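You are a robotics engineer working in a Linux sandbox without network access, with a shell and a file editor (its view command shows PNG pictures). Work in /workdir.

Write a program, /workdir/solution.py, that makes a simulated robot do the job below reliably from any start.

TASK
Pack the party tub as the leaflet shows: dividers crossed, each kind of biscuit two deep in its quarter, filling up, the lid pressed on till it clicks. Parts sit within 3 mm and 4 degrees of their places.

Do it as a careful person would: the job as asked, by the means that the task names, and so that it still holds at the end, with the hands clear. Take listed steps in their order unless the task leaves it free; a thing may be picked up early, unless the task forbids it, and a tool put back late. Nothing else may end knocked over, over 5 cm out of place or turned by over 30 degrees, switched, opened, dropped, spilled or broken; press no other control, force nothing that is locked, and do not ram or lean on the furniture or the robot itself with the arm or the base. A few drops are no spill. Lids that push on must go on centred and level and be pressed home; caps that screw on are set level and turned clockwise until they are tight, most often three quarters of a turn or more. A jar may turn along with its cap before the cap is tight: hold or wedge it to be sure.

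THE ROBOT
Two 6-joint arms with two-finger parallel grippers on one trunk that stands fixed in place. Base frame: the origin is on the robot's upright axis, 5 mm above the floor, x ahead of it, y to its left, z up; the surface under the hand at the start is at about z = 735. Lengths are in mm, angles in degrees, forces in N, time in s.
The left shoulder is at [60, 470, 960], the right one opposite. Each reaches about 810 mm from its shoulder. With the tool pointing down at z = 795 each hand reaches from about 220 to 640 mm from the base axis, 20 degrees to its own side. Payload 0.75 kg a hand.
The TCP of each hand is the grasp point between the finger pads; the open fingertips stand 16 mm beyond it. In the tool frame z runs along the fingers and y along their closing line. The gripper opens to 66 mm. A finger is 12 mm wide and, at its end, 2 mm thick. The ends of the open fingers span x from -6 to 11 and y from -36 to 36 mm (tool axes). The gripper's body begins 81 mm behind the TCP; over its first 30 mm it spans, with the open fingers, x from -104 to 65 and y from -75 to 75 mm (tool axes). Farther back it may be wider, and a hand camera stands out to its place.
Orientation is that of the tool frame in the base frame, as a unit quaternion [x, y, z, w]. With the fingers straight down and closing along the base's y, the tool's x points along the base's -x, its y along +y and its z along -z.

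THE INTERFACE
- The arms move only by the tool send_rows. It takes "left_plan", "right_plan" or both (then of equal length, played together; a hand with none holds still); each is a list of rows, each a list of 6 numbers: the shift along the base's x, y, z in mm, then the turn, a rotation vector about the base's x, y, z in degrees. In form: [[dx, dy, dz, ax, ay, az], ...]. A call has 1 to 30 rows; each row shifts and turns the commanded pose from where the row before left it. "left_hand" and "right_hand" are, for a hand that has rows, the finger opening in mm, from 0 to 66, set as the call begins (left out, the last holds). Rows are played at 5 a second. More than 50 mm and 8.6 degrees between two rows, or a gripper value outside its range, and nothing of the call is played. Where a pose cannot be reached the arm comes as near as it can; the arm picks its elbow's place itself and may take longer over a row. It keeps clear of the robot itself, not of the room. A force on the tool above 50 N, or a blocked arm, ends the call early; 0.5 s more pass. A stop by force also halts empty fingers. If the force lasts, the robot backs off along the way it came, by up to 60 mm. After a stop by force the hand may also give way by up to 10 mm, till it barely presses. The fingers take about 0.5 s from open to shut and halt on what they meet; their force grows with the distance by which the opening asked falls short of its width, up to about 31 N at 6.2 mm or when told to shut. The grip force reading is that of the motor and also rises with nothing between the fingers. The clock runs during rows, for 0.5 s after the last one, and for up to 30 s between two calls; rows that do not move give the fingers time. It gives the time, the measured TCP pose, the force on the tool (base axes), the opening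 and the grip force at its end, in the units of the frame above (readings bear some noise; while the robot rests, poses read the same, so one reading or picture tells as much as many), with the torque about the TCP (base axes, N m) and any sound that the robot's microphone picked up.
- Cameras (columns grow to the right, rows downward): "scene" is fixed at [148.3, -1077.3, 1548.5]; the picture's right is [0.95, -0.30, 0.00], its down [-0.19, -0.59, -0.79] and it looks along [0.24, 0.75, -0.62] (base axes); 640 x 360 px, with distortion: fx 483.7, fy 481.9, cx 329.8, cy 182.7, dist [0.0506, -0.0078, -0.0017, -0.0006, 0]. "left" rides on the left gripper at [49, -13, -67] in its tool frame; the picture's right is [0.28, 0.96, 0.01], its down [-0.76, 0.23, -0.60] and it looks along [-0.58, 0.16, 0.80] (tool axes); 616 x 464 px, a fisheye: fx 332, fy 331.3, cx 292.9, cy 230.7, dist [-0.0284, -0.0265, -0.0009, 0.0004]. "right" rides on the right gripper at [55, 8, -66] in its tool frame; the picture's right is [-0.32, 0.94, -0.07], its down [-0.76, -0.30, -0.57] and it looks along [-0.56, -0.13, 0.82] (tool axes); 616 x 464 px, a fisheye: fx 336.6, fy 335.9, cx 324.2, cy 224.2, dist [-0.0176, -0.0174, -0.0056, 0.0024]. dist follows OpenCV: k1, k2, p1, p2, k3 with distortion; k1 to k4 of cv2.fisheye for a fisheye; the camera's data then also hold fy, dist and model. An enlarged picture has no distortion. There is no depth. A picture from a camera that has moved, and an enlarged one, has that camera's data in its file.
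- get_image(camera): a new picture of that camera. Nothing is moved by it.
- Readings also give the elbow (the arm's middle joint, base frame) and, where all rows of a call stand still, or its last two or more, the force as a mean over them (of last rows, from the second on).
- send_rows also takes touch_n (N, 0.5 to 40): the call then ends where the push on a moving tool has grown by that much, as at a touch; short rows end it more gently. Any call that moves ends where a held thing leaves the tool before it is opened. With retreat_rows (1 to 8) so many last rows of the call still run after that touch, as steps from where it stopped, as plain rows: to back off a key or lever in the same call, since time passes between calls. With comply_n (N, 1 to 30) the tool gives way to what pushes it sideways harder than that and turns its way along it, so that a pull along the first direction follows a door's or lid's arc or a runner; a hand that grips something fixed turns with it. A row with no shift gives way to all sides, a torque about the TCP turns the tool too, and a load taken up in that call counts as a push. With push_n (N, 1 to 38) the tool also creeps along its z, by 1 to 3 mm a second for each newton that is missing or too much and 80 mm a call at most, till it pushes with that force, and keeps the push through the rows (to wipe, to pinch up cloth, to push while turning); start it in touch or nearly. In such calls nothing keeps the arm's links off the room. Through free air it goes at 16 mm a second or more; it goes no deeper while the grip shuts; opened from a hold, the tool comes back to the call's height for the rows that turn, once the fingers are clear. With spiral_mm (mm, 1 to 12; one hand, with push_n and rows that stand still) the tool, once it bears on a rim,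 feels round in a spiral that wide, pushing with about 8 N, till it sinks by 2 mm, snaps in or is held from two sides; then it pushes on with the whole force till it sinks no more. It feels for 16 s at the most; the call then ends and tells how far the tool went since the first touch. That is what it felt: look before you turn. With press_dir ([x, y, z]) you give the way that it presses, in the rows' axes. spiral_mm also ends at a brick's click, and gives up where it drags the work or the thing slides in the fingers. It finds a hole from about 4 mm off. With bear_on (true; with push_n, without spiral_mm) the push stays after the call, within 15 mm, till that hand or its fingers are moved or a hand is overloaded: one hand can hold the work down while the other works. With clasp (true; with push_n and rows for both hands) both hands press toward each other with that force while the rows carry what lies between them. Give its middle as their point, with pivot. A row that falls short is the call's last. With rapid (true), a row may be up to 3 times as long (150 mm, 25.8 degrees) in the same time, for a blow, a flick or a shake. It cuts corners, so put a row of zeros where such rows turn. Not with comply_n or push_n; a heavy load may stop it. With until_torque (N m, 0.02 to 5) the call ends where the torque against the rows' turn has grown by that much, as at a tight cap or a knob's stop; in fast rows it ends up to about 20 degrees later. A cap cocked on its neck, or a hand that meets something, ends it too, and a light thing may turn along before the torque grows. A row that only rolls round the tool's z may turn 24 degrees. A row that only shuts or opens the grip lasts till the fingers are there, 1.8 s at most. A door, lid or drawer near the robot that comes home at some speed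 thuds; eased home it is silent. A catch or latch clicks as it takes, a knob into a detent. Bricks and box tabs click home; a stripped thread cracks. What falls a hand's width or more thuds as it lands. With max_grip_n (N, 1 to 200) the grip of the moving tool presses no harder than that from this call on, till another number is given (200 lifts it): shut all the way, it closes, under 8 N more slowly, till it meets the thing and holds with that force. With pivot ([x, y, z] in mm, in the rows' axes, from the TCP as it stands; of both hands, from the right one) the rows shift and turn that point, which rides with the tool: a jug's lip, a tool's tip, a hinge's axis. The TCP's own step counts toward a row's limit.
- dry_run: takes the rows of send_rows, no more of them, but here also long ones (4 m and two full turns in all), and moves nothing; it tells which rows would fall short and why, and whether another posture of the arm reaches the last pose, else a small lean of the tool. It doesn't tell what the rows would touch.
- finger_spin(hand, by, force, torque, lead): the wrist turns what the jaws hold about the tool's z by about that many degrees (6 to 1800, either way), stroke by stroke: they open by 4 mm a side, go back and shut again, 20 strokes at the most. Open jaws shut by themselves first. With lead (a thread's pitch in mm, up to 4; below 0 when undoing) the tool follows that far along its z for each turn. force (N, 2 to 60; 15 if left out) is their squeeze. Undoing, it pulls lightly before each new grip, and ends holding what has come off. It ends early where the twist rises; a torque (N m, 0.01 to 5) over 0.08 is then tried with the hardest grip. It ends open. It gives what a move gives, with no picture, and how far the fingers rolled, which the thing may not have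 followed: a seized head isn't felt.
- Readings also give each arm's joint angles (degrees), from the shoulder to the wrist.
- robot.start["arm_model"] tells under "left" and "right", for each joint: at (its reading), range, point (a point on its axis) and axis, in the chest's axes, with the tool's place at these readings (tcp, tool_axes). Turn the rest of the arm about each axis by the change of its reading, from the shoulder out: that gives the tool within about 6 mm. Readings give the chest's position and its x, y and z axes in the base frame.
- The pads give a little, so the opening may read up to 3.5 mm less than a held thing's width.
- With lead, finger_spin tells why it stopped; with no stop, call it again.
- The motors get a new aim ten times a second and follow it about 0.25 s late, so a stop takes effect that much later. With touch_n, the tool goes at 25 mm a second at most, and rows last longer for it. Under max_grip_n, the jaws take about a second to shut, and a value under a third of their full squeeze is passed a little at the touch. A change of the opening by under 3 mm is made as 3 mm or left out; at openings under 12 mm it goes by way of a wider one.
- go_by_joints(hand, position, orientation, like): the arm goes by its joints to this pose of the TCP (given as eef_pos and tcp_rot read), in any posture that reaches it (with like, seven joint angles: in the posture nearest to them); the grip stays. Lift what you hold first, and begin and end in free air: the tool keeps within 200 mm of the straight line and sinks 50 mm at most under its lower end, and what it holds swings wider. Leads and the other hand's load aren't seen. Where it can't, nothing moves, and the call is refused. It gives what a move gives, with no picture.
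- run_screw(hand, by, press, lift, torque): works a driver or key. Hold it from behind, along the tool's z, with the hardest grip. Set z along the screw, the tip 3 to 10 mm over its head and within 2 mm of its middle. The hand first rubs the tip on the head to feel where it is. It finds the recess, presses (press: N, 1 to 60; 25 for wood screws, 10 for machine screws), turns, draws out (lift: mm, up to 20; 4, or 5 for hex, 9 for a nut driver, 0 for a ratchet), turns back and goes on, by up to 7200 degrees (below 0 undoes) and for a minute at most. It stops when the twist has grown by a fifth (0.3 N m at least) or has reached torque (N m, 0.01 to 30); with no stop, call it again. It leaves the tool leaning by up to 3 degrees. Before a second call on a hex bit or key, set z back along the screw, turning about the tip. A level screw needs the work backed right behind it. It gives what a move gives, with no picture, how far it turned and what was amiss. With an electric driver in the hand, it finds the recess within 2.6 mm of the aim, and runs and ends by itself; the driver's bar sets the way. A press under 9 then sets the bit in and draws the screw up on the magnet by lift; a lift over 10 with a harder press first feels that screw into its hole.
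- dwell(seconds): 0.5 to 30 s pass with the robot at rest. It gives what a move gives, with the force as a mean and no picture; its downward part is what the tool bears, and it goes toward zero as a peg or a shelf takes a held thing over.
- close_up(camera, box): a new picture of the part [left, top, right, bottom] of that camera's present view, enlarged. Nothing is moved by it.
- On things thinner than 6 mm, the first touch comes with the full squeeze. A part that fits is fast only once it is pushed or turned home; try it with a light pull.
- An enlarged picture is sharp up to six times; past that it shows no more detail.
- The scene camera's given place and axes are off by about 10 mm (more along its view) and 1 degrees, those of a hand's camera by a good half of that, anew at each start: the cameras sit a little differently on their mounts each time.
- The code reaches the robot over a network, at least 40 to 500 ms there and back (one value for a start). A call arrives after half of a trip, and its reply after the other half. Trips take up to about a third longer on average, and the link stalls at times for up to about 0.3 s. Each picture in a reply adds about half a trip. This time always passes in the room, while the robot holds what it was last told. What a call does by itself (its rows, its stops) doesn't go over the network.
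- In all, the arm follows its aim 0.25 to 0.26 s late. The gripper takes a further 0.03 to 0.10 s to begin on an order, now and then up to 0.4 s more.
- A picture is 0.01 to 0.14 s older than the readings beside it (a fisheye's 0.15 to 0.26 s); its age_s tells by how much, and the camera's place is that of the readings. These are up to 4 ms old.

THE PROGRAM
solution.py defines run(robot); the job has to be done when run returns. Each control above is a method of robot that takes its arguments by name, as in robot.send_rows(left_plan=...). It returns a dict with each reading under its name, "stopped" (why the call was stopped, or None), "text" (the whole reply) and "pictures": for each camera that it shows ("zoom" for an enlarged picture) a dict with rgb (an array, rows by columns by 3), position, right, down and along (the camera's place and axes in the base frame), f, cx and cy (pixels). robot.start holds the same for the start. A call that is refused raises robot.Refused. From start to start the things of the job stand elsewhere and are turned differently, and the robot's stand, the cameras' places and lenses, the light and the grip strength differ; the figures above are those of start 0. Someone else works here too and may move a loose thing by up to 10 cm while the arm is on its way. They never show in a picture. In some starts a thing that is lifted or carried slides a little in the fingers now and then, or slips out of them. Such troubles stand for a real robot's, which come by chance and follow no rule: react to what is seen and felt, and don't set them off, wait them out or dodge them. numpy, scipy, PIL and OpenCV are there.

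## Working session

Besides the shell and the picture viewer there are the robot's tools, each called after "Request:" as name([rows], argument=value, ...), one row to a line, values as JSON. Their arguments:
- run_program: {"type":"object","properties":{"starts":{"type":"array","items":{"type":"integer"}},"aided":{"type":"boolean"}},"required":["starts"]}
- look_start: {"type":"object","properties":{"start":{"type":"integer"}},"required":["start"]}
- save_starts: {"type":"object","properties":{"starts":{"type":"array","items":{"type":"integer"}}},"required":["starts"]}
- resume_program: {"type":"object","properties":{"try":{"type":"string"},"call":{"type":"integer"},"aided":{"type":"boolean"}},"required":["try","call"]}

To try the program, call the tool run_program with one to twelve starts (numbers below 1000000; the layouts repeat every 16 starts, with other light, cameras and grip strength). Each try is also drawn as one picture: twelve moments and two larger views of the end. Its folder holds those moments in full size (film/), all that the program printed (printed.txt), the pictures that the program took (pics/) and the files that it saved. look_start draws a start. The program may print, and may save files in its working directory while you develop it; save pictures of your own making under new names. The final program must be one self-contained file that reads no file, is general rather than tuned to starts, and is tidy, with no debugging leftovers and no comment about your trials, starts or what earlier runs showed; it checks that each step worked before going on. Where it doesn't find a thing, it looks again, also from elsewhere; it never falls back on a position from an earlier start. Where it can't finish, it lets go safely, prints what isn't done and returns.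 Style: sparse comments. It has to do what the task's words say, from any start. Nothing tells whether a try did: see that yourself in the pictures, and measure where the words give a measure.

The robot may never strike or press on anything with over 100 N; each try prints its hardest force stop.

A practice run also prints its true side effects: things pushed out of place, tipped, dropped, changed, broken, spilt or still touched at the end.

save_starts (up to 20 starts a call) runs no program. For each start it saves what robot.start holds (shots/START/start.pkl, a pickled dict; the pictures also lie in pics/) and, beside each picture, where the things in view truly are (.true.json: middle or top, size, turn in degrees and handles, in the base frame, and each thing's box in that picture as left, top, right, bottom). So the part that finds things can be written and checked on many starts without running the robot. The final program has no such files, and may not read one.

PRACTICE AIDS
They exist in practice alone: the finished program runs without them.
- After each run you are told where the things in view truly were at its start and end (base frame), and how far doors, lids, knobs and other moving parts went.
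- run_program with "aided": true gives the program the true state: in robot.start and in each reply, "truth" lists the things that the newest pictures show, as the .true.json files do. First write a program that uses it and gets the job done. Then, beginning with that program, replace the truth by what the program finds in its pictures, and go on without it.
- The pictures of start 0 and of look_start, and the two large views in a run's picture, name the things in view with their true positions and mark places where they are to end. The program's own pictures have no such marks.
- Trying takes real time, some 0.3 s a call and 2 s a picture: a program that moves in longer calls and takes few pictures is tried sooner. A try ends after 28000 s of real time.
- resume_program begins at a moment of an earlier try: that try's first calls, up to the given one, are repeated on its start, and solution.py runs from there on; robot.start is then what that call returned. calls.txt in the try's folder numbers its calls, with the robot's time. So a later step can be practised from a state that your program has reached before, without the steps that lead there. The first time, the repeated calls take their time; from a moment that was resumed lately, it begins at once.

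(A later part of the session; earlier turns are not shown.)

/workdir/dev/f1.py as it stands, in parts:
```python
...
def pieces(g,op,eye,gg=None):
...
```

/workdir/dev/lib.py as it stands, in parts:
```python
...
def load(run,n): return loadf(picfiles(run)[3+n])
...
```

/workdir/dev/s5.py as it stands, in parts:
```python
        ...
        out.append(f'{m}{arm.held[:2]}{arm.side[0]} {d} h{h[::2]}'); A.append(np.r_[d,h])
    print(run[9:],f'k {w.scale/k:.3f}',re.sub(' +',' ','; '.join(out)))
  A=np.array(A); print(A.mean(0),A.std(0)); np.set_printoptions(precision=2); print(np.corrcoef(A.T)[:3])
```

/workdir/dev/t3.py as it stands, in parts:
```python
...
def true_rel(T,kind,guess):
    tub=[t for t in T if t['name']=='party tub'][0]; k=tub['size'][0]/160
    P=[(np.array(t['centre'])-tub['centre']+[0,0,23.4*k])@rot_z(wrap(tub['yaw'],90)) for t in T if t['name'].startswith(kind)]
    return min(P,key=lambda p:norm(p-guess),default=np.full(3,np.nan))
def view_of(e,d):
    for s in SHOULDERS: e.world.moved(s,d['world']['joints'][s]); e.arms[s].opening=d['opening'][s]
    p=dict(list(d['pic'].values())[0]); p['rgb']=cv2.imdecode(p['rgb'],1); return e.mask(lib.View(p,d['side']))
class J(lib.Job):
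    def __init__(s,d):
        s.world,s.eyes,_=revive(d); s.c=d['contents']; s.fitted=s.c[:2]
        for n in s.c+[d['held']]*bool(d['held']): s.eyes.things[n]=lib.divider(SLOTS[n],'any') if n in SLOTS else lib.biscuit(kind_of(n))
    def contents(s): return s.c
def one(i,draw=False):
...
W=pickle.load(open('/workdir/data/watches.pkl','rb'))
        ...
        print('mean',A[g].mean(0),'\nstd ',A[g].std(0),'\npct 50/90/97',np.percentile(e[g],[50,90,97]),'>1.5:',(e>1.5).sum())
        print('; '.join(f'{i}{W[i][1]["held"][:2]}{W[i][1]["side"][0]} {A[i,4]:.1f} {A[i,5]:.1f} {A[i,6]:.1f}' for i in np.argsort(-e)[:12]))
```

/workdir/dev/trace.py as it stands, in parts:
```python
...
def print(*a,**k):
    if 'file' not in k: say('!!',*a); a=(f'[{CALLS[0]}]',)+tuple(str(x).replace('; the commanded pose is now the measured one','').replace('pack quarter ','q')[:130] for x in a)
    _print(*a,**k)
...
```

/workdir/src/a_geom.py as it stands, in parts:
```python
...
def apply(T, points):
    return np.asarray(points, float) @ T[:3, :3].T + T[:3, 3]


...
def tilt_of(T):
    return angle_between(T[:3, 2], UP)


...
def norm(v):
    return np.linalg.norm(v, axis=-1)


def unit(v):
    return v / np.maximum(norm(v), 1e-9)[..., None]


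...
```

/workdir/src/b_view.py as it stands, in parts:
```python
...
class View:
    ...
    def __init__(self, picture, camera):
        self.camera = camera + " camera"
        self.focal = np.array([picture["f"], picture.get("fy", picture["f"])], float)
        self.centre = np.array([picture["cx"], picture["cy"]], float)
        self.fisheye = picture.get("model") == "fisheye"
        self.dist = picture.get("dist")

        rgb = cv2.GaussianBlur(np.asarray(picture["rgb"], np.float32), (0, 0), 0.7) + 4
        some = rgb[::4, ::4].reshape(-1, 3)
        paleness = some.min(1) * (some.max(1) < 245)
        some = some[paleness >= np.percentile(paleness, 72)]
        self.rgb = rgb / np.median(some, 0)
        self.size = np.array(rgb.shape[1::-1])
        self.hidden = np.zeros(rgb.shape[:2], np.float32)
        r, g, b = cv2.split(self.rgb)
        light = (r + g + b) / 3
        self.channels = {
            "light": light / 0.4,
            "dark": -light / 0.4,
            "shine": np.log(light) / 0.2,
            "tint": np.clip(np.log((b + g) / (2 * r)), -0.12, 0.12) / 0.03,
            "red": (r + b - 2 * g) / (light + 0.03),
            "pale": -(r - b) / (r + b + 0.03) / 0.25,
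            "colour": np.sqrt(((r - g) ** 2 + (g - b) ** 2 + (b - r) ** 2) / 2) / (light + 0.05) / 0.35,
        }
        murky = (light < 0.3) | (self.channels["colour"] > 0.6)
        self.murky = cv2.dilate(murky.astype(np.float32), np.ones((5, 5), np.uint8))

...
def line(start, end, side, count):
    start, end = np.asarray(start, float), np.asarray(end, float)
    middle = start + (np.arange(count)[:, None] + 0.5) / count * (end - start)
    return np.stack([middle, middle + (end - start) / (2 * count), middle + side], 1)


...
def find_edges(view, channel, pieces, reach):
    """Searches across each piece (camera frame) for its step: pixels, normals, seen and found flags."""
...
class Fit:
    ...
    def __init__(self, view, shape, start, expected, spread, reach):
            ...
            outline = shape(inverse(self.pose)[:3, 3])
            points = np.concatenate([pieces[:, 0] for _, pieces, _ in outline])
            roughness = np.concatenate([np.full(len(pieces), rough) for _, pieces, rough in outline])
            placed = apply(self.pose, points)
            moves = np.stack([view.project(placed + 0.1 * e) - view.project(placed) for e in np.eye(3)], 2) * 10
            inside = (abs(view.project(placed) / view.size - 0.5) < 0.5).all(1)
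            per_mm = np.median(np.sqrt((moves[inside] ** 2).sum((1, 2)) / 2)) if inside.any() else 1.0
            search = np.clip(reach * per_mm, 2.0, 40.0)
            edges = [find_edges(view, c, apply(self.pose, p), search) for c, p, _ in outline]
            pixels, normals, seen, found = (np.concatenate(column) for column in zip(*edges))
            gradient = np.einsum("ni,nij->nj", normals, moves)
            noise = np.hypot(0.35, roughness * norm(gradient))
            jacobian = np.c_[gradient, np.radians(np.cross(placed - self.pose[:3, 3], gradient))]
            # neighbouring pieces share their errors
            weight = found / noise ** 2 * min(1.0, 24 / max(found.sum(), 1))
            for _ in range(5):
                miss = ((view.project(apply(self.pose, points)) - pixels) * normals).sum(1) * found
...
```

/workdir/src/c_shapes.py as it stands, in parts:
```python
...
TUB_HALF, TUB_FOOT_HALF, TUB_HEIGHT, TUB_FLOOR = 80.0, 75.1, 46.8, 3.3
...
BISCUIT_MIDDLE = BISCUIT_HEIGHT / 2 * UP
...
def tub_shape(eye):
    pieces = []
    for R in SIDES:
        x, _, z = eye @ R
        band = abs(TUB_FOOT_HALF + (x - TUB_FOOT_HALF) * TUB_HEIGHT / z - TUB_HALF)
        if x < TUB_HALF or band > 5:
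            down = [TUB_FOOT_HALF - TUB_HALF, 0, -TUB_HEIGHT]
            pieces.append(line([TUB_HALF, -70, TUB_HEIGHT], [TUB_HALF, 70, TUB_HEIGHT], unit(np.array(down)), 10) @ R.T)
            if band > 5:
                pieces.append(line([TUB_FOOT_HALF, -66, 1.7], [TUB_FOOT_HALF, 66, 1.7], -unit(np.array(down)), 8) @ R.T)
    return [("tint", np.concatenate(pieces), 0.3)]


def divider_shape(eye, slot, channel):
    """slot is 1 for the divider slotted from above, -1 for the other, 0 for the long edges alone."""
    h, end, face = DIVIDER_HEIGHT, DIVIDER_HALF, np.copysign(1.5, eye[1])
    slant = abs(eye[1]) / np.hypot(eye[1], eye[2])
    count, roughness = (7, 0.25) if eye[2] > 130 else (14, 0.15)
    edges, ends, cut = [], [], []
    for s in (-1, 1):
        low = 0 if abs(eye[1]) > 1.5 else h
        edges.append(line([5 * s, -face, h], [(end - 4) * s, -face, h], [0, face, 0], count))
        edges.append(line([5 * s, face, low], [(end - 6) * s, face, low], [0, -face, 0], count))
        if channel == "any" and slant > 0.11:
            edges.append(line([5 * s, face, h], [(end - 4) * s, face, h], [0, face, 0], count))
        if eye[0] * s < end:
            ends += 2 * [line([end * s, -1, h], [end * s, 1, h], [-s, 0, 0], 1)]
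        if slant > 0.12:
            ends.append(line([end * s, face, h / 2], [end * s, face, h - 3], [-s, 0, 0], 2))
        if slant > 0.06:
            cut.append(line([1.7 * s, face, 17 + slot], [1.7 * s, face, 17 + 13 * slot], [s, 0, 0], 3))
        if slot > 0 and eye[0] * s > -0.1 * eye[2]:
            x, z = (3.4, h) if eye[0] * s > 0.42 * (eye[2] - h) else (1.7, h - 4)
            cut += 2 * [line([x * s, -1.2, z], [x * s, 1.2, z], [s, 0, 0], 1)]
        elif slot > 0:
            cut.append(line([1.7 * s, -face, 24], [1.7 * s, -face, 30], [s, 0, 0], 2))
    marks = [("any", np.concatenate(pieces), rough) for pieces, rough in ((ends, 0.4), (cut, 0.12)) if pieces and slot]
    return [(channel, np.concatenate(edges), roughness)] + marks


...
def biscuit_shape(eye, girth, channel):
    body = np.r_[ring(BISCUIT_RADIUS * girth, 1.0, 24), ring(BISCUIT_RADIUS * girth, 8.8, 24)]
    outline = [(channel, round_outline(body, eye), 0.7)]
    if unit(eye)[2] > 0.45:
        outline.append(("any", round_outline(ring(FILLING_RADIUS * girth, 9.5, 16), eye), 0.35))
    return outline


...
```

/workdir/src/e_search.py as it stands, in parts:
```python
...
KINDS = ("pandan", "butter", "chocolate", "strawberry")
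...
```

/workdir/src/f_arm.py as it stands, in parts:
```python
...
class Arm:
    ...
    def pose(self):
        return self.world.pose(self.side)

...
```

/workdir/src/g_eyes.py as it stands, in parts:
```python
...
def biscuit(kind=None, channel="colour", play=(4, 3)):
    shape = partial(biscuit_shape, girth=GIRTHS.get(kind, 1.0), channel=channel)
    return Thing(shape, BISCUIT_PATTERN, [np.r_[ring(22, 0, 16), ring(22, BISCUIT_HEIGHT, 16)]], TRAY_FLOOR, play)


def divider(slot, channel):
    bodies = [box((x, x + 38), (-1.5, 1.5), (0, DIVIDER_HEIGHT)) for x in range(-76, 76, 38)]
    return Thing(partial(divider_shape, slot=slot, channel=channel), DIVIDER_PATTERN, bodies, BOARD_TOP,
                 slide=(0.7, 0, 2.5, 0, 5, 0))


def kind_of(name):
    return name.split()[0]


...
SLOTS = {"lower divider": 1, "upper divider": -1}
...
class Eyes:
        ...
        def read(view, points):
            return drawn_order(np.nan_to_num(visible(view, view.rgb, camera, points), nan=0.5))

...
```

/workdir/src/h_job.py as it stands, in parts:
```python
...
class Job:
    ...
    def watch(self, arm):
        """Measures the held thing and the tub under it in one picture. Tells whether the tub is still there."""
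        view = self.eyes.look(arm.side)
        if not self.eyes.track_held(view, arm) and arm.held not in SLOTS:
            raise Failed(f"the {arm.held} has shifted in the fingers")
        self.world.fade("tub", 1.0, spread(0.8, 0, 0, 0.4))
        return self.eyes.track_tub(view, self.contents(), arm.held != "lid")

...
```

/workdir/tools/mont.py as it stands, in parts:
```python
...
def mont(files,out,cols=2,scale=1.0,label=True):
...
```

View /workdir/view/a.png

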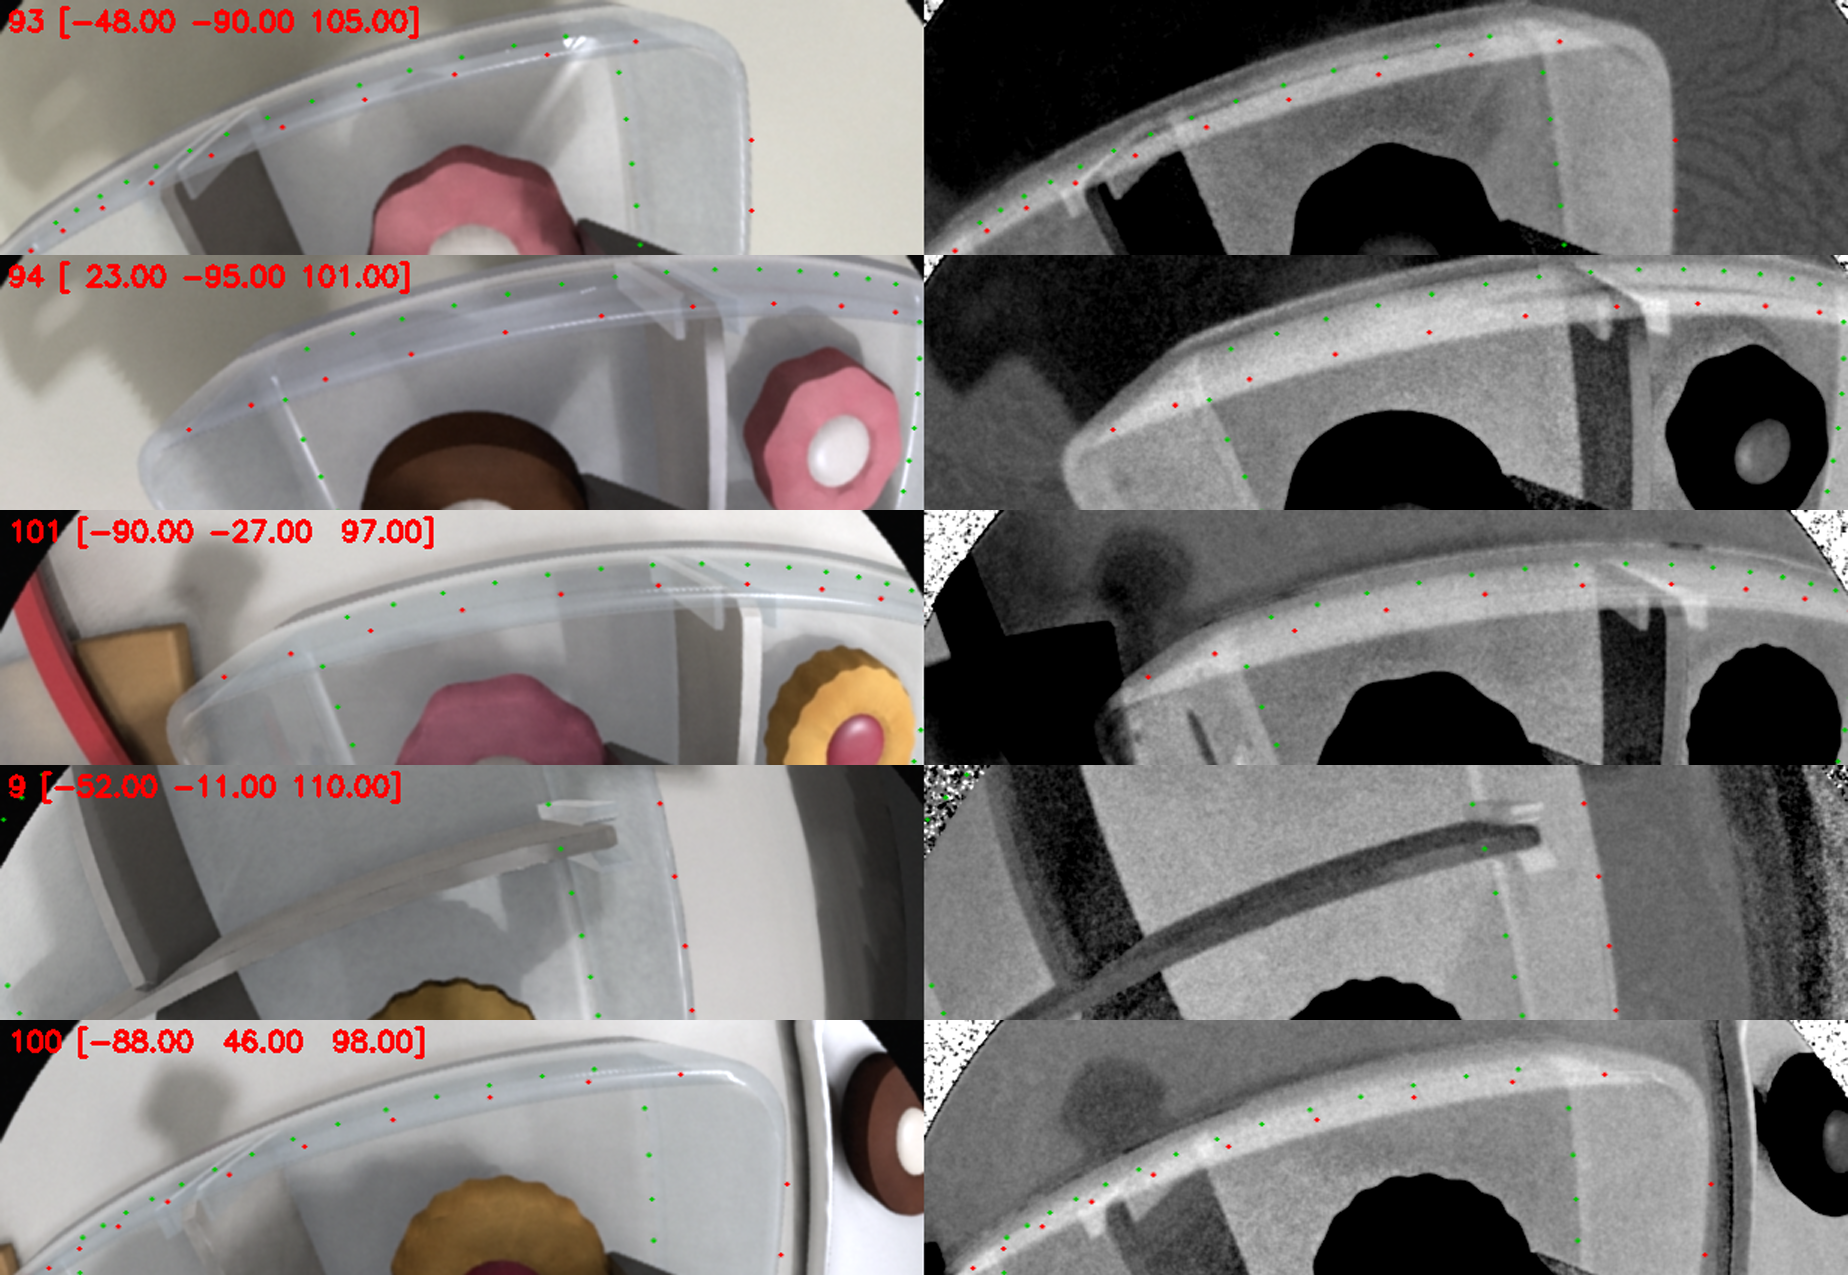

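```bash
cd /workdir && cat tools/ed.py && cp -r src src_024pre && python - <<'EOF'
import sys; sys.path.insert(0,'tools')
import re
def sub(f,a,b):
    s=open(f).read(); assert s.count(a)==1,(f,a,s.count(a)); open(f,'w').write(s.replace(a,b))
sub('src/c_shapes.py','''unit(np.array(down)), 8) @ R.T)
    return''','''unit(np.array(down)), 8) @ R.T)
        if x > TUB_HALF + 3 and INNER:
            pieces.append(line([INNER, -68, TUB_HEIGHT], [INNER, 68, TUB_HEIGHT], [1, 0, 0], 14) @ R.T)
    return''')
sub('src/c_shapes.py','SIDES = ','INNER = 77.6\nSIDES = ')
sub('src/c_shapes.py','''        if channel == "any" and slant > 0.11:
            edges.append(line([5 * s, face, h], [(end - 4) * s, face, h], [0, face, 0], count))''','''        if channel != "pale" and slant > 0.11:
            crease.append(line([5 * s, face, h], [(end - 4) * s, face, h], [0, -face, 0], count))''')
sub('src/c_shapes.py','edges, ends, cut = [], [], []','edges, crease, ends, cut = [], [], [], []')
sub('src/c_shapes.py','''    return [(channel, np.concatenate(edges), roughness)] + marks''','''    return [(name, np.concatenate(pieces), roughness) for name, pieces in ((channel, edges), (CREASE, crease)) if pieces] + marks''')
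sub('src/c_shapes.py','SIDES = ','CREASE = "any"\nINTUB = "any"\nSIDES = ')
sub('src/b_view.py','''        murky = (light''','''        self.channels["warm"] = -self.channels["tint"]
        murky = (light''')
sub('dev/t3.py',"lib.divider(SLOTS[n],'any')","lib.divider(SLOTS[n],lib.INTUB)")
EOF
export OMP_NUM_THREADS=1 OPENBLAS_NUM_THREADS=1
for v in 'INNER=77.6' 'INNER=0;INTUB="warm"' 'INNER=0;CREASE="shine"' 'INNER=77.6;INTUB="warm";CREASE="shine"'; do echo "$v"; python dev/t3.py "$v"; done
```

```text
def sub(f,a,b,n=1):
    s=open(f).read(); assert s.count(a)>=1,(f,a); open(f,'w').write(s.replace(a,b) if n==0 else s.replace(a,b,n))
def between(f,a,b,new):
    s=open(f).read(); i=s.index(a); j=s.index(b,i+1) if b else len(s); open(f,'w').write(s[:i]+new+s[j:])
INNER=77.6
mean [ 0.06 -0.08  1.00  1.00  0.01 -0.18  0.78  1.00] 
std  [ 0.67  0.58  0.85  0.00  0.80  0.60  0.88  0.00] 
pct 50/90/97 [ 0.76  1.52  1.96] >1.5: 15
33str -2.4 -0.9 -2.8; 61par 2.3 -0.7 1.5; 25str -2.1 0.4 -3.4; 128str -1.9 -1.1 -0.3; 24str -2.0 0.0 -2.2; 30str -1.9 -0.6 -2.1; 7bur -1.9 0.2 1.5; 64str 1.8 -0.5 -0.0; 59bur 0.6 1.7 1.3; 60str 1.7 0.1 0.4; 127bur -0.3 -1.7 0.5; 6bur 1.7 -0.2 1.7
INNER=0;INTUB="warm"
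mean [ 0.06 -0.08  0.98  1.00  0.07 -0.16  0.80  1.00] 
std  [ 0.74  0.58  0.85  0.00  0.84  0.60  0.88  0.00] 
pct 50/90/97 [ 0.77  1.53  2.12] >1.5: 18
31chr 2.0 1.5 1.7; 60str 2.4 0.4 0.7; 33str -2.3 -0.9 -2.7; 25str -2.1 0.4 -3.4; 100bur 2.0 -0.6 1.9; 24str -2.0 0.0 -2.2; 128str -1.6 -1.1 -0.2; 51bur -1.7 0.7 2.4; 59bur 0.6 1.7 1.5; 64str 1.7 -0.4 -0.0; 6bur 1.6 -0.1 1.8; 38str 1.5 -0.6 1.0
INNER=0;CREASE="shine"
mean [ 0.03 -0.08  0.98  1.00  0.04 -0.16  0.81  1.00] 
std  [ 0.78  0.58  0.85  0.00  0.92  0.60  0.88  0.00] 
pct 50/90/97 [ 0.81  1.68  2.36] >1.5: 22
92bul -3.4 -0.1 0.8; 31chr 2.0 1.5 1.7; 61par 2.3 -0.7 1.5; 60str 2.4 0.4 0.7; 33str -2.2 -0.9 -2.7; 100bur 2.1 -0.7 1.9; 25str -2.1 0.4 -3.4; 24str -2.0 0.0 -2.2; 128str -1.6 -1.1 -0.2; 7bur -1.9 0.1 1.5; 64str 1.8 -0.5 -0.0; 51bur -1.7 0.7 2.5
INNER=77.6;INTUB="warm";CREASE="shine"
mean [ 0.06 -0.08  0.99  1.00 -0.00 -0.18  0.76  1.00] 
std  [ 0.70  0.58  0.85  0.00  0.74  0.60  0.87  0.00] 
pct 50/90/97 [ 0.74  1.46  1.95] >1.5: 11
33str -2.4 -0.9 -2.8; 25str -2.1 0.4 -3.4; 128str -1.9 -1.0 -0.3; 30str -1.9 -0.6 -2.1; 24str -2.0 0.0 -2.2; 59bur 0.6 1.7 1.5; 64str 1.6 -0.4 -0.1; 127bur -0.4 -1.6 0.5; 6bur 1.6 -0.2 1.8; 39par -0.9 -1.2 2.0; 46par 0.2 1.5 0.6; 42par -0.3 -1.4 1.6
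```

```bash
cd /workdir && python - <<'EOF'
import sys; sys.path.insert(0,'tools')
from ed import *
sub('src/c_shapes.py','CREASE = "any"\nINTUB = "any"','CREASE = "any"\nINTUB = "warm"\nHELD = "colour"\nREST = "colour"')
sub('src/b_view.py','''        murky = (light''','''        self.channels["kind"] = self.channels["colour"]
        murky = (light''')
sub('dev/t3.py',"lib.biscuit(kind_of(n))","lib.biscuit(kind_of(n),lib.HELD if n==d['held'] else lib.REST)")
sub('dev/t3.py',"""        print('; '.join""","""        for k in KINDS: m=np.array([kind_of(x[1]['held'])==k for x in W])&g; print('  ',k[:4],A[m,4:7].mean(0),A[m,4:7].std(0),end='')
        print()
        print('; '.join""")
EOF
export OMP_NUM_THREADS=1 OPENBLAS_NUM_THREADS=1
for v in 'HELD="any"' 'HELD="kind"' 'HELD=REST="kind"'; do echo "$v"; python dev/t3.py "$v"; done
```

```text
HELD="any"
mean [ 0.05 -0.09  0.97  1.00  0.01 -0.18  0.76  1.00] 
std  [ 0.77  0.60  0.96  0.00  0.81  0.61  0.98  0.00] 
pct 50/90/97 [ 0.76  1.47  1.99] >1.5: 13
   pand [-0.04 -0.18  1.09] [ 0.46  0.71  0.54]   butt [ 0.31  0.03  0.93] [ 0.59  0.65  0.49]   choc [ 0.04 -0.21  1.23] [ 0.72  0.48  0.59]   stra [-0.27 -0.35 -0.08] [ 1.13  0.52  1.32]
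33str -4.3 -1.7 -5.5; 128str -2.0 -1.1 -0.5; 25str -2.1 0.4 -3.4; 30str -2.0 -0.6 -2.2; 64str 2.0 -0.3 0.3; 24str -1.8 0.1 -1.8; 59bur 0.6 1.7 1.5; 6bur 1.6 -0.1 1.8; 127bur -0.4 -1.6 0.5; 40chr 1.4 -0.6 2.3; 39par -0.9 -1.2 2.0; 46par 0.2 1.5 0.6
HELD="kind"
mean [ 0.06 -0.08  0.98  1.00 -0.00 -0.18  0.75  1.00] 
std  [ 0.77  0.60  0.95  0.00  0.81  0.61  1.00  0.00] 
pct 50/90/97 [ 0.76  1.46  1.83] >1.5: 11
   pand [-0.02 -0.17  1.13] [ 0.45  0.71  0.49]   butt [ 0.31  0.03  0.92] [ 0.59  0.65  0.49]   choc [-0.02 -0.22  1.16] [ 0.71  0.49  0.55]   stra [-0.26 -0.35 -0.09] [ 1.13  0.51  1.41]
33str -4.4 -1.8 -5.5; 128str -1.9 -1.0 -0.3; 25str -2.1 0.4 -3.4; 30str -1.9 -0.6 -2.1; 24str -1.8 0.1 -1.9; 64str 1.8 -0.4 0.1; 59bur 0.6 1.7 1.5; 6bur 1.6 -0.1 1.8; 127bur -0.4 -1.6 0.5; 39par -0.9 -1.2 2.0; 46par 0.2 1.5 0.6; 42par -0.3 -1.4 1.6
HELD=REST="kind"
mean [ 0.06 -0.08  0.98  1.00 -0.00 -0.18  0.75  1.00] 
std  [ 0.77  0.60  0.95  0.00  0.81  0.61  1.00  0.00] 
pct 50/90/97 [ 0.75  1.46  1.86] >1.5: 11
   pand [-0.02 -0.17  1.13] [ 0.46  0.71  0.49]   butt [ 0.31  0.03  0.92] [ 0.59  0.65  0.49]   choc [-0.02 -0.22  1.16] [ 0.71  0.49  0.55]   stra [-0.26 -0.35 -0.08] [ 1.13  0.51  1.41]
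33str -4.4 -1.8 -5.5; 128str -1.9 -1.0 -0.3; 25str -2.1 0.4 -3.4; 30str -1.9 -0.6 -2.1; 64str 1.8 -0.4 0.1; 24str -1.8 0.1 -1.9; 59bur 0.6 1.7 1.5; 6bur 1.6 -0.1 1.8; 127bur -0.4 -1.6 0.5; 39par -0.9 -1.2 2.0; 46par 0.2 1.5 0.6; 110chr 1.5 -0.1 1.1
```

```bash
cd /workdir && cat > dev/t4.py <<'EOF'
from t3 import *
ims=[]
for i in map(int,sys.argv[1:]):
    for im in one(i,True): c=im[60:320,170:430].copy(); c[:26]=cv2.resize(im[:26,:420],(260,26)); ims.append(c)
mont(ims,'view/a.png',4,1.7)
EOF
python dev/t4.py 33 25 30 24 128 64
```

```text
(no output)
```

View /workdir/view/a.png

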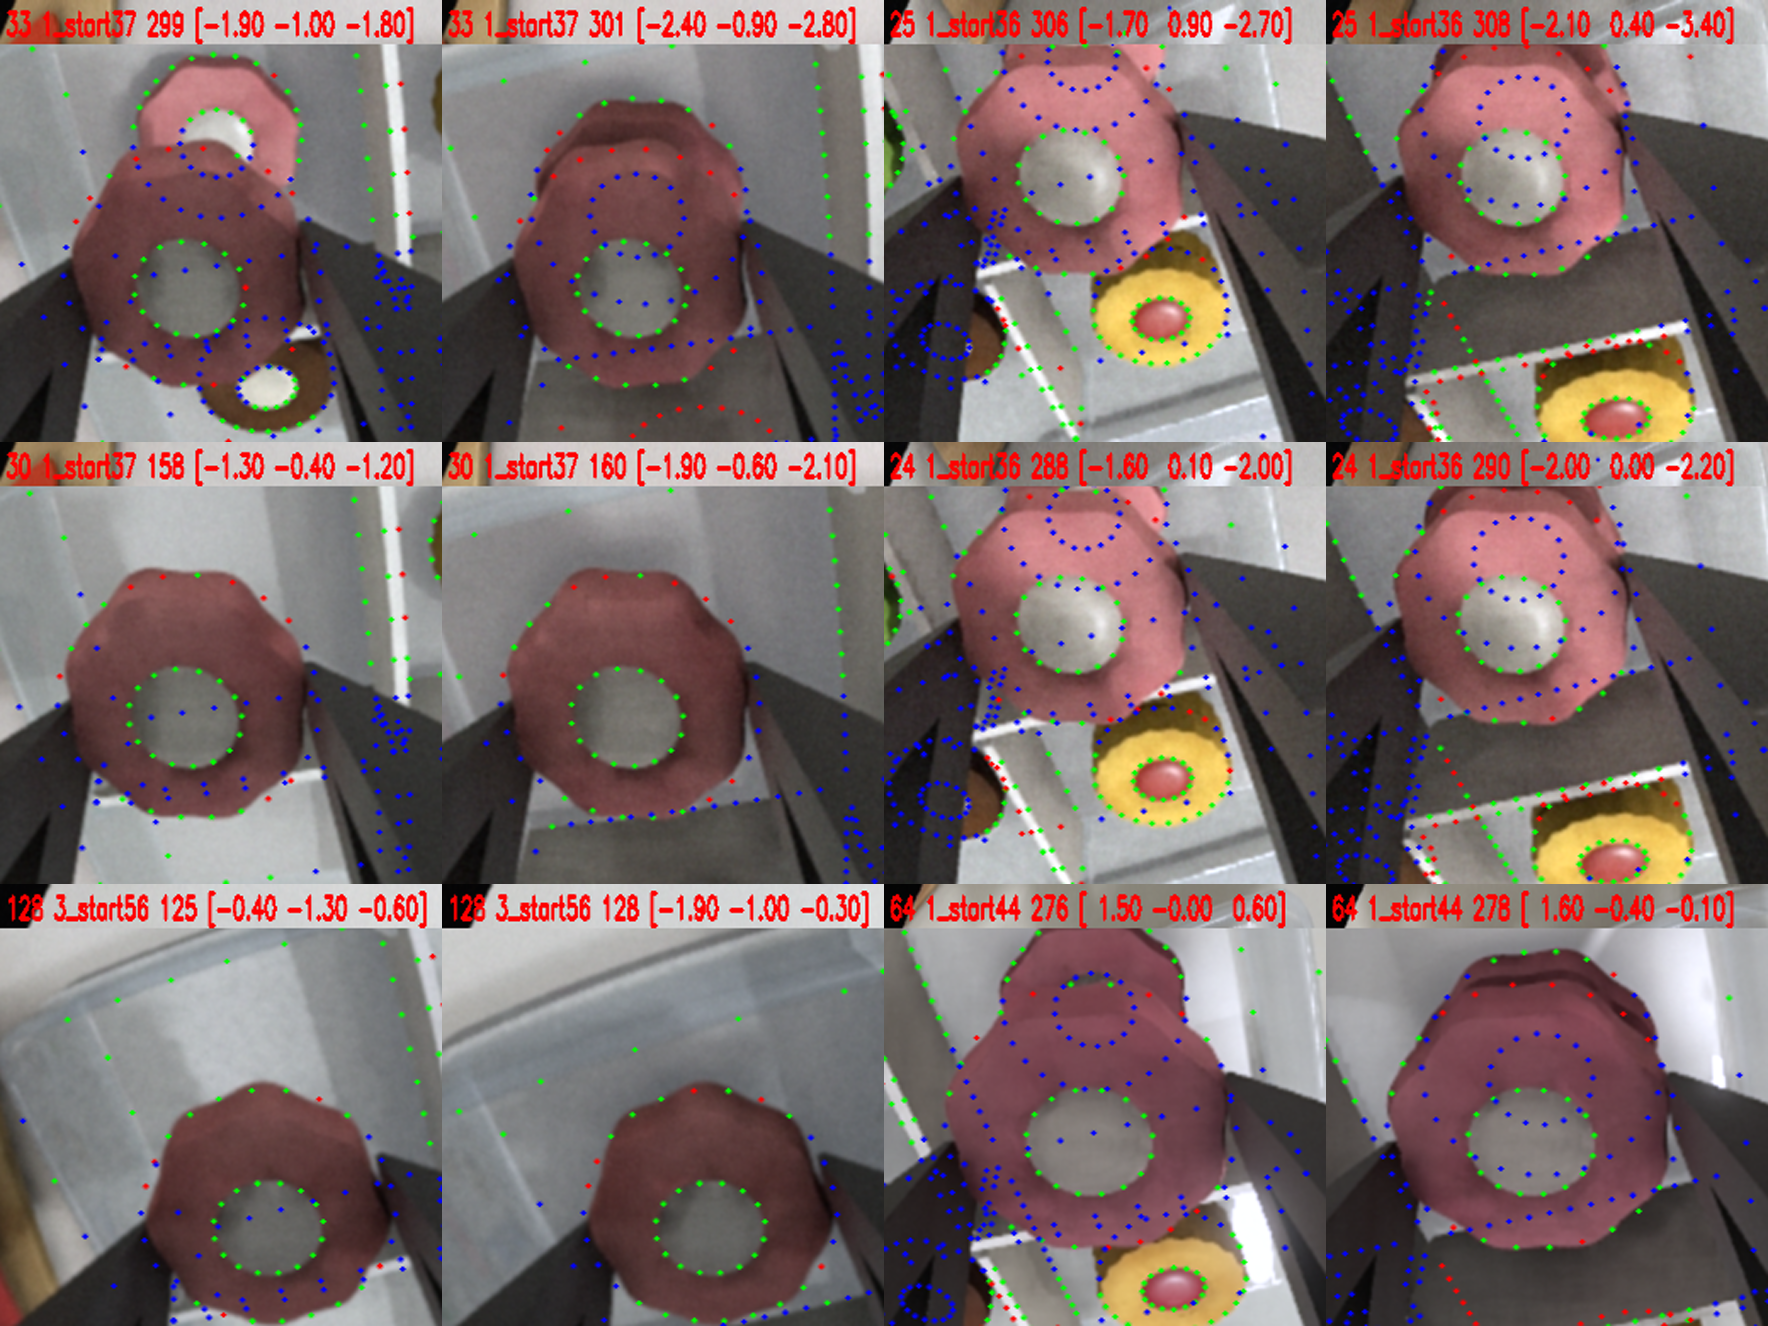

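```bash
cd /workdir && python - <<'EOF'
import sys; sys.path.insert(0,'tools')
from ed import *
sub('src/b_view.py','''edges = [find_edges(view, c, apply(self.pose, p), search) for c, p, _ in outline]''','''edges = [find_edges(view, channel, apply(self.pose, pieces), max(search, WIDE * rough * per_mm))
                     for channel, pieces, rough in outline]''')
sub('src/c_shapes.py','CREASE = ','WIDE = 2.5\nCREASE = ')
EOF
export OMP_NUM_THREADS=1 OPENBLAS_NUM_THREADS=1
for v in 'WIDE=2.5' 'WIDE=3.5' 'HELD="kind"'; do echo "$v"; python dev/t3.py "$v"; done
```

```text
WIDE=2.5
mean [ 0.04 -0.09  0.95  1.00 -0.01 -0.19  0.75  1.00] 
std  [ 0.70  0.59  0.88  0.00  0.75  0.61  0.92  0.00] 
pct 50/90/97 [ 0.77  1.46  1.97] >1.5: 10
   pand [-0.03 -0.17  1.12] [ 0.43  0.71  0.52]   butt [ 0.29  0.02  0.91] [ 0.58  0.65  0.48]   choc [-0.01 -0.22  1.18] [ 0.71  0.49  0.57]   stra [-0.26 -0.36 -0.11] [ 1.01  0.49  1.14]
33str -2.7 -1.1 -3.2; 128str -2.2 -1.1 -0.7; 25str -2.2 0.4 -3.6; 30str -1.9 -0.7 -2.2; 24str -2.0 -0.0 -2.3; 64str 1.8 -0.4 0.0; 59bur 0.6 1.7 1.5; 127bur -0.4 -1.6 0.5; 39par -0.9 -1.2 2.0; 46par 0.2 1.5 0.7; 110chr 1.5 -0.1 1.1; 97str 1.5 0.1 0.5
WIDE=3.5
mean [ 0.03 -0.09  0.95  1.00  0.00 -0.18  0.76  1.00] 
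std  [ 0.70  0.59  0.89  0.00  0.75  0.60  0.92  0.00] 
pct 50/90/97 [ 0.72  1.46  2.00] >1.5: 10
   pand [-0.02 -0.17  1.17] [ 0.43  0.71  0.53]   butt [ 0.29  0.02  0.92] [ 0.57  0.65  0.46]   choc [ 0.00 -0.21  1.19] [ 0.71  0.49  0.57]   stra [-0.25 -0.35 -0.09] [ 1.01  0.50  1.14]
33str -2.8 -1.2 -3.4; 128str -2.2 -1.1 -0.7; 25str -2.1 0.4 -3.4; 30str -1.9 -0.7 -2.2; 24str -2.0 -0.0 -2.2; 64str 1.7 -0.4 0.0; 59bur 0.6 1.6 1.4; 127bur -0.4 -1.6 0.5; 39par -0.9 -1.2 1.9; 21str -0.4 -1.4 -1.2; 110chr 1.5 -0.1 1.1; 97str 1.5 0.0 0.5
HELD="kind"
mean [ 0.05 -0.09  0.97  1.00  0.01 -0.18  0.77  1.00] 
std  [ 0.70  0.59  0.87  0.00  0.74  0.61  0.89  0.00] 
pct 50/90/97 [ 0.74  1.45  1.90] >1.5: 10
   pand [-0.03 -0.16  1.13] [ 0.44  0.71  0.50]   butt [ 0.32  0.03  0.95] [ 0.57  0.65  0.47]   choc [ 0.00 -0.22  1.19] [ 0.71  0.49  0.57]   stra [-0.23 -0.36 -0.06] [ 0.98  0.48  1.10]
33str -2.3 -1.1 -2.8; 128str -2.2 -1.1 -0.7; 25str -2.2 0.3 -3.5; 30str -1.9 -0.7 -2.1; 24str -1.9 0.0 -2.1; 64str 1.8 -0.4 0.0; 59bur 0.6 1.7 1.5; 127bur -0.4 -1.6 0.5; 39par -0.9 -1.2 2.0; 46par 0.2 1.5 0.7; 110chr 1.5 -0.1 1.1; 6bur 1.5 -0.2 1.7
```

```bash
cd /workdir && cat > dev/t4.py <<'EOF'
from t3 import *
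for i in [i for i in range(len(W)) if W[i][1]['held'][:2]=='st']:
    a,b,c=W[i]; j=J(a); w,e=j.world,j.eyes; arm=e.arms[a['side']]; mid=lambda:apply(w.pose(arm.held,arm.side),BISCUIT_MIDDLE*w.scale); p0=mid()
    for d in (a,b):
        v=view_of(e,d); e.look=lambda *x:v; j.watch(arm)
    T=d['truth']; k=T[-1]['size'][0]/160; t=max([t for t in T if t['name'][:4]==arm.held[:4] and norm(np.subtract(t['centre'],T[-1]['centre']))<90],key=lambda t:t['centre'][2])
    est=apply(w.pose(arm.held,'tub'),BISCUIT_MIDDLE*w.scale); tr=true_rel(T,arm.held[:4],est)
    print(i,d['run'][-2:],arm.side[0],f'k {w.scale/k:.3f}',np.array(t['size'])/k,f"op {d['opening'][arm.side]/k:.1f}",'err',(est-tr)@w.pose(arm.side,'tub')[:3,:3],'moved',mid()-p0,'slide',w[arm.side+' grip'][[0,2,4]],f"tilt {tilt_of(w.pose(arm.held)):.0f}",t['tilt'])
EOF
python dev/t4.py | sed 's/\([0-9]\.[0-9]\)[0-9]\([] ]\)/\1\2/g'
```

```text
1 32 r k 1.000 [ 41.8  41.8  11.5] op 39.5 err [ 0.3  0.1 -1.0] moved [-0.1 -0.1 -0.6] slide [-0.0 -0.0  0.0] tilt 1 1
2 32 r k 1.000 [ 41.8  41.8  11.5] op 39.4 err [-0.1  0.1 -0.4] moved [ 0.2 -0.2 -0.7] slide [-0.0 -0.0 -0.0] tilt 0 0
3 32 r k 1.000 [ 41.8  41.8  11.5] op 39.4 err [ 0.6 -0.5 -0.6] moved [-0.3 -0.8 -1.0] slide [-0.0 -0.0 -0.0] tilt 6 5
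4 32 r k 1.000 [ 41.8  41.8  11.5] op 39.7 err [ 1.0 -0.0 -0.8] moved [ 0.3 -0.2 -1.1] slide [ 0.0 -0.0 -0.0] tilt 6 6
10 34 r k 0.999 [ 42.0  42.0  12.0] op 38.2 err [ 0.1 -0.4 -0.4] moved [-0.5 -0.1  0.7] slide [-0.0  0.0 -0.0] tilt 0 1
15 34 r k 0.999 [ 42.0  42.0  12.0] op 38.5 err [-0.1 -0.3  0.5] moved [-1.3 -0.2  1.0] slide [ 0.0  0.0 -0.0] tilt 1 1
19 35 r k 0.994 [ 41.8  41.8  11.8] op 39.4 err [ 0.2 -0.5 -0.7] moved [-0.8 -0.0  0.3] slide [-0.0  0.0 -0.0] tilt 3 3
21 36 r k 1.001 [ 41.2  41.2  12.3] op 35.9 err [-0.3 -1.3  1.0] moved [-1.7 -0.6  1.1] slide [-0.0  0.0 -0.0] tilt 1 0
24 36 r k 0.998 [ 41.2  41.2  12.3] op 36.9 err [-1.9 -0.0  2.2] moved [-1.0 -0.5  1.6] slide [-0.0  0.0 -0.0] tilt 2 0
25 36 r k 0.998 [ 41.2  41.2  12.3] op 36.5 err [-2.1  0.3  3.5] moved [-0.8 -0.7  1.9] slide [-0.0  0.0 -0.0] tilt 2 0
30 37 r k 0.998 [ 41.6  41.6  11.7] op 35.7 err [-1.8 -0.7  2.1] moved [ 1.9 -0.7  2.1] slide [ 0.0  0.0 -0.0] tilt 3 0
33 37 r k 0.996 [ 41.6  41.6  11.7] op 35.0 err [-2.6 -1.0  3.1] moved [-1.5 -0.7  1.5] slide [-0.0  0.0 -0.0] tilt 3 0
38 38 r k 1.003 [ 41.5  41.5  12.4] op 39.1 err [ 0.3 -1.0 -0.2] moved [-0.6 -0.3  0.1] slide [-0.0  0.0 -0.0] tilt 0 0
41 38 r k 1.001 [ 41.5  41.5  12.4] op 39.2 err [ 0.8  0.1  0.0] moved [-0.9 -0.1  0.7] slide [ 0.0  0.0 -0.0] tilt 0 0
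44 39 r k 0.999 [ 41.6  41.6  11.7] op 38.9 err [-0.9 -0.3 -0.5] moved [-0.4 -0.0  0.3] slide [-0.0  0.0 -0.0] tilt 1 0
48 39 r k 0.997 [ 41.6  41.6  11.7] op 39.6 err [ 0.2 -0.1 -0.4] moved [-0.3 -0.0  0.2] slide [ 0.0  0.0 -0.0] tilt 1 0
52 42 r k 1.001 [ 41.4  41.4  11.5] op 38.6 err [-0.2 -0.8 -1.4] moved [-1.3 -0.1  0.1] slide [-0.0  0.0 -0.0] tilt 1 0
56 42 r k 0.998 [ 41.4  41.4  11.5] op 39.1 err [-0.7 -0.4 -0.8] moved [-1.4 -0.0  0.8] slide [-0.0  0.0 -0.0] tilt 2 0
60 44 r k 1.001 [ 41.9  41.9  12.3] op 39.1 err [ 1.1 -0.1 -0.1] moved [-0.2 -0.1  0.2] slide [ 0.0  0.0 -0.0] tilt 1 0
64 44 r k 0.999 [ 41.9  41.9  12.3] op 38.9 err [ 1.7 -0.3 -0.0] moved [-0.7 -0.0  1.0] slide [ 0.0  0.0 -0.0] tilt 1 0
68 45 r k 0.996 [ 41.0  41.0  11.8] op 39.0 err [-0.8 -0.8  0.0] moved [-0.5 -0.1  0.6] slide [-0.0  0.0 -0.0] tilt 1 0
72 45 r k 0.996 [ 41.0  41.0  11.8] op 38.8 err [-0.1  0.0  0.6] moved [-0.3 -0.1  0.8] slide [ 0.0  0.0  0.0] tilt 2 0
76 47 r k 1.000 [ 41.9  41.9  12.3] op 38.1 err [-0.4 -0.3  0.8] moved [-0.4 -0.1  1.5] slide [-0.0  0.0 -0.0] tilt 5 6
81 47 r k 0.997 [ 41.9  41.9  12.3] op 38.2 err [ 0.2  0.1  0.8] moved [-1.0 -0.2  1.3] slide [ 0.0  0.0 -0.0] tilt 0 0
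85 34 r k 0.999 [ 42.0  42.0  12.0] op 38.0 err [-0.7 -0.8  0.0] moved [-0.9 -0.1  1.2] slide [-0.0  0.0 -0.0] tilt 4 4
89 34 r k 0.999 [ 42.0  42.0  12.0] op 38.0 err [-1.0 -0.5  0.5] moved [-0.6 -0.1  1.0] slide [-0.0  0.0 -0.0] tilt 1 0
93 48 r k 1.000 [ 41.8  41.8  11.5] op 39.4 err [ 0.3  0.0 -0.0] moved [-0.3 -0.0 -0.0] slide [ 0.0  0.0  0.0] tilt 6 6
97 48 r k 0.999 [ 41.8  41.8  11.5] op 39.1 err [ 1.4  0.0 -0.5] moved [-0.1  0.0  1.0] slide [ 0.0  0.0  0.0] tilt 5 7
101 49 r k 1.000 [ 41.2  41.2  12.4] op 39.5 err [-0.6 -1.0 -1.4] moved [-0.2 -0.2  0.2] slide [-0.0  0.0 -0.0] tilt 3 3
104 52 r k 0.999 [ 41.2  41.2  12.3] op 39.4 err [ 0.0 -0.7 -0.8] moved [-0.2 -0.0  0.3] slide [-0.0  0.0 -0.0] tilt 3 2
108 52 r k 0.997 [ 41.2  41.2  12.3] op 39.8 err [-0.6  0.9 -0.5] moved [-0.1  0.0  0.2] slide [ 0.0  0.0 -0.0] tilt 1 1
112 53 r k 0.999 [ 41.6  41.6  11.7] op 39.6 err [ 0.1 -0.0 -0.7] moved [ 0.4 -0.1  0.4] slide [-0.0  0.0 -0.0] tilt 2 2
116 53 r k 0.999 [ 41.6  41.6  11.7] op 39.6 err [-0.0 -0.3 -0.1] moved [-0.2 -0.1  0.2] slide [ 0.0  0.0 -0.0] tilt 1 0
120 54 r k 1.001 [ 41.5  41.5  12.4] op 38.9 err [ 0.5  0.1 -0.7] moved [-0.6 -0.3  0.1] slide [-0.0  0.0 -0.0] tilt 3 3
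124 54 r k 0.999 [ 41.5  41.5  12.4] op 38.2 err [-0.0 -0.4 -0.0] moved [-0.5 -0.3  1.2] slide [-0.0  0.0 -0.0] tilt 1 0
128 56 r k 0.994 [ 41.6  41.6  12.3] op 37.6 err [-2.1 -1.0  0.7] moved [-0.4 -0.3  1.0] slide [-0.0  0.0 -0.0] tilt 2 2
132 56 r k 0.992 [ 41.6  41.6  12.3] op 37.6 err [-1.1 -0.8  0.6] moved [-0.5 -0.2  1.4] slide [-0.0  0.0 -0.0] tilt 1 1
```

```bash
cd /workdir && python - <<'EOF'
import sys; sys.path.insert(0,'tools')
from ed import *
sub('src/b_view.py','''edges = [find_edges(view, channel, apply(self.pose, pieces), max(search, WIDE * rough * per_mm))
                     for channel, pieces, rough in outline]''','''edges = [find_edges(view, c, apply(self.pose, p), search) for c, p, _ in outline]''')
sub('src/c_shapes.py','WIDE = 2.5\n','R1, R2 = 0.7, 0.35\n')
sub('src/c_shapes.py','eye), 0.7)]','eye), R1)]')
sub('src/c_shapes.py','16), eye), 0.35))','16), eye), R2))')
EOF
export OMP_NUM_THREADS=1 OPENBLAS_NUM_THREADS=1
for v in 'R1,R2=1.2,.35' 'R1,R2=1.2,.7' 'GIRTHS["strawberry"]=.975'; do echo "$v"; python dev/t3.py "$v"; done; python - <<'EOF'
import pickle,numpy as np
W=pickle.load(open('/workdir/data/watches.pkl','rb')); D={}
for a,b,c in W: D.setdefault(b['run'],{}).setdefault(b['held'][:2],[]).append(b['opening'][b['side']]-41.3*b['truth'][-1]['size'][0]/160)
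for r in D: print(r,' '.join(f"{k} {np.round(D[r][k],1)}" for k in sorted(D[r])))
EOF
```

```text
R1,R2=1.2,.35
mean [ 0.00 -0.08  0.95  1.00 -0.07 -0.19  0.68  1.00] 
std  [ 0.77  0.60  0.92  0.00  0.81  0.62  0.97  0.00] 
pct 50/90/97 [ 0.75  1.45  1.90] >1.5: 11
   pand [-0.06 -0.16  1.14] [ 0.43  0.71  0.49]   butt [ 0.18  0.02  0.76] [ 0.61  0.65  0.50]   choc [-0.14 -0.25  1.01] [ 0.73  0.49  0.57]   stra [-0.26 -0.36 -0.06] [ 1.16  0.53  1.37]
33str -4.7 -1.9 -5.9; 128str -2.0 -1.1 -0.5; 25str -2.0 0.5 -3.2; 64str 1.9 -0.3 0.1; 30str -1.8 -0.7 -1.9; 24str -1.9 0.1 -2.0; 59bur 0.5 1.7 1.3; 127bur -0.5 -1.6 0.3; 39par -0.9 -1.2 2.0; 46par 0.2 1.5 0.6; 42par -0.4 -1.5 1.6; 9bur 1.5 0.1 1.5
R1,R2=1.2,.7
mean [ 0.09 -0.06  1.11  1.00  0.06 -0.15  0.93  1.00] 
std  [ 0.75  0.60  0.88  0.00  0.78  0.64  0.90  0.00] 
pct 50/90/97 [ 0.76  1.47  1.77] >1.5: 13
   pand [-0.03 -0.14  1.30] [ 0.46  0.75  0.49]   butt [ 0.27  0.04  0.90] [ 0.57  0.67  0.45]   choc [ 0.01 -0.22  1.29] [ 0.76  0.50  0.54]   stra [-0.03 -0.29  0.33] [ 1.09  0.55  1.31]
33str -3.9 -1.7 -4.8; 64str 2.4 -0.1 0.7; 25str -2.3 0.3 -3.9; 128str -1.5 -1.0 0.2; 59bur 0.6 1.7 1.4; 97str 1.7 0.2 0.9; 110chr 1.7 -0.2 1.5; 127bur -0.4 -1.6 0.4; 46par 0.2 1.7 0.7; 24str -1.6 0.2 -1.5; 39par -1.0 -1.2 1.9; 42par -0.4 -1.5 1.7
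GIRTHS["strawberry"]=.975
mean [ 0.18 -0.05  1.16  1.00  0.13 -0.14  0.97  1.00] 
std  [ 0.72  0.59  0.80  0.00  0.77  0.60  0.79  0.00] 
pct 50/90/97 [ 0.76  1.49  1.79] >1.5: 13
   pand [-0.05 -0.17  1.11] [ 0.42  0.71  0.51]   butt [ 0.27  0.02  0.87] [ 0.61  0.65  0.52]   choc [-0.04 -0.23  1.13] [ 0.72  0.49  0.56]   stra [ 0.29 -0.20  0.81] [ 1.05  0.49  1.22]
33str -2.6 -1.1 -2.9; 64str 2.3 -0.2 0.8; 97str 1.9 0.2 1.2; 25str -1.7 0.6 -2.6; 59bur 0.6 1.7 1.5; 128str -1.5 -0.9 0.4; 4str 1.6 0.2 1.9; 6bur 1.6 -0.1 1.8; 60str 1.6 0.1 0.9; 127bur -0.4 -1.6 0.5; 24str -1.5 0.2 -1.2; 39par -0.9 -1.2 2.0
021_start32 bu [-0.8] st [-1.7 -1.8 -1.8 -1.5]
021_start33 bu [-1.3 -1.1 -1.3 -1.1]
021_start34 bu [-1.3 -1.3] ch [-1.  -1.3 -1.5] pa [-1.3 -1.5] st [-3.1 -2.8]
021_start35 bu [-1.] st [-1.8]
021_start36 bu [-1.7] ch [-2.  -2.3] pa [-1.7 -1.7] st [-5.2 -4.3 -4.6]
021_start37 bu [-1.5 -1.5] ch [-1.5 -1.2] pa [-1.7 -1.2] st [-5.2 -5.9]
021_start38 bu [-1.4 -1. ] ch [-1.2 -1.4] pa [-1.6 -1.6] st [-2.2 -2.1]
021_start39 bu [-1.3] ch [-0.8 -1.2] pa [-1.  -1.5] st [-2.2 -1.6]
021_start42 bu [-1.2 -1.7] ch [-0.9 -0.7] pa [-1.2 -1.5] st [-2.8 -2.2]
021_start44 bu [-1.4 -0.2] ch [-1.1 -0.8] pa [-1.4 -1.1] st [-2.3 -2.6]
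021_start45 bu [-0.9 -1.2] ch [-1.2 -0.9] pa [-0.7 -0.7] st [-2.1 -2.3]
021_start47 bu [-1.3 -1.8] ch [-1.6 -0.9 -1.1] pa [-1.6 -1.3] st [-3.4 -3.3]
022_start34 bu [-1.  -1.3] ch [-1.  -1.3] pa [-1.5 -1.3] st [-3.3 -3.3]
023_start48 bu [-0.7 -1.1] ch [-0.9 -1.1] pa [-1.1 -1.1] st [-1.8 -2.1]
023_start49 bu [-0.8] ch [-0.8] pa [-1.3] st [-1.9]
023_start52 bu [-0.5] ch [-0.5 -0.9] pa [-0.9 -0.9] st [-1.8 -1.4]
023_start53 bu [-0.9 -0.9] ch [-0.9 -0.9] pa [-1.3 -0.5] st [-1.6 -1.6]
023_start54 bu [-0.9 -1.6] ch [-1.6 -1.4] pa [-0.9 -1.2] st [-2.4 -3. ]
023_start56 bu [-1.8 -1. ] ch [-1.8 -1.3] pa [-1.8 -1.6] st [-3.9 -3.9]
```

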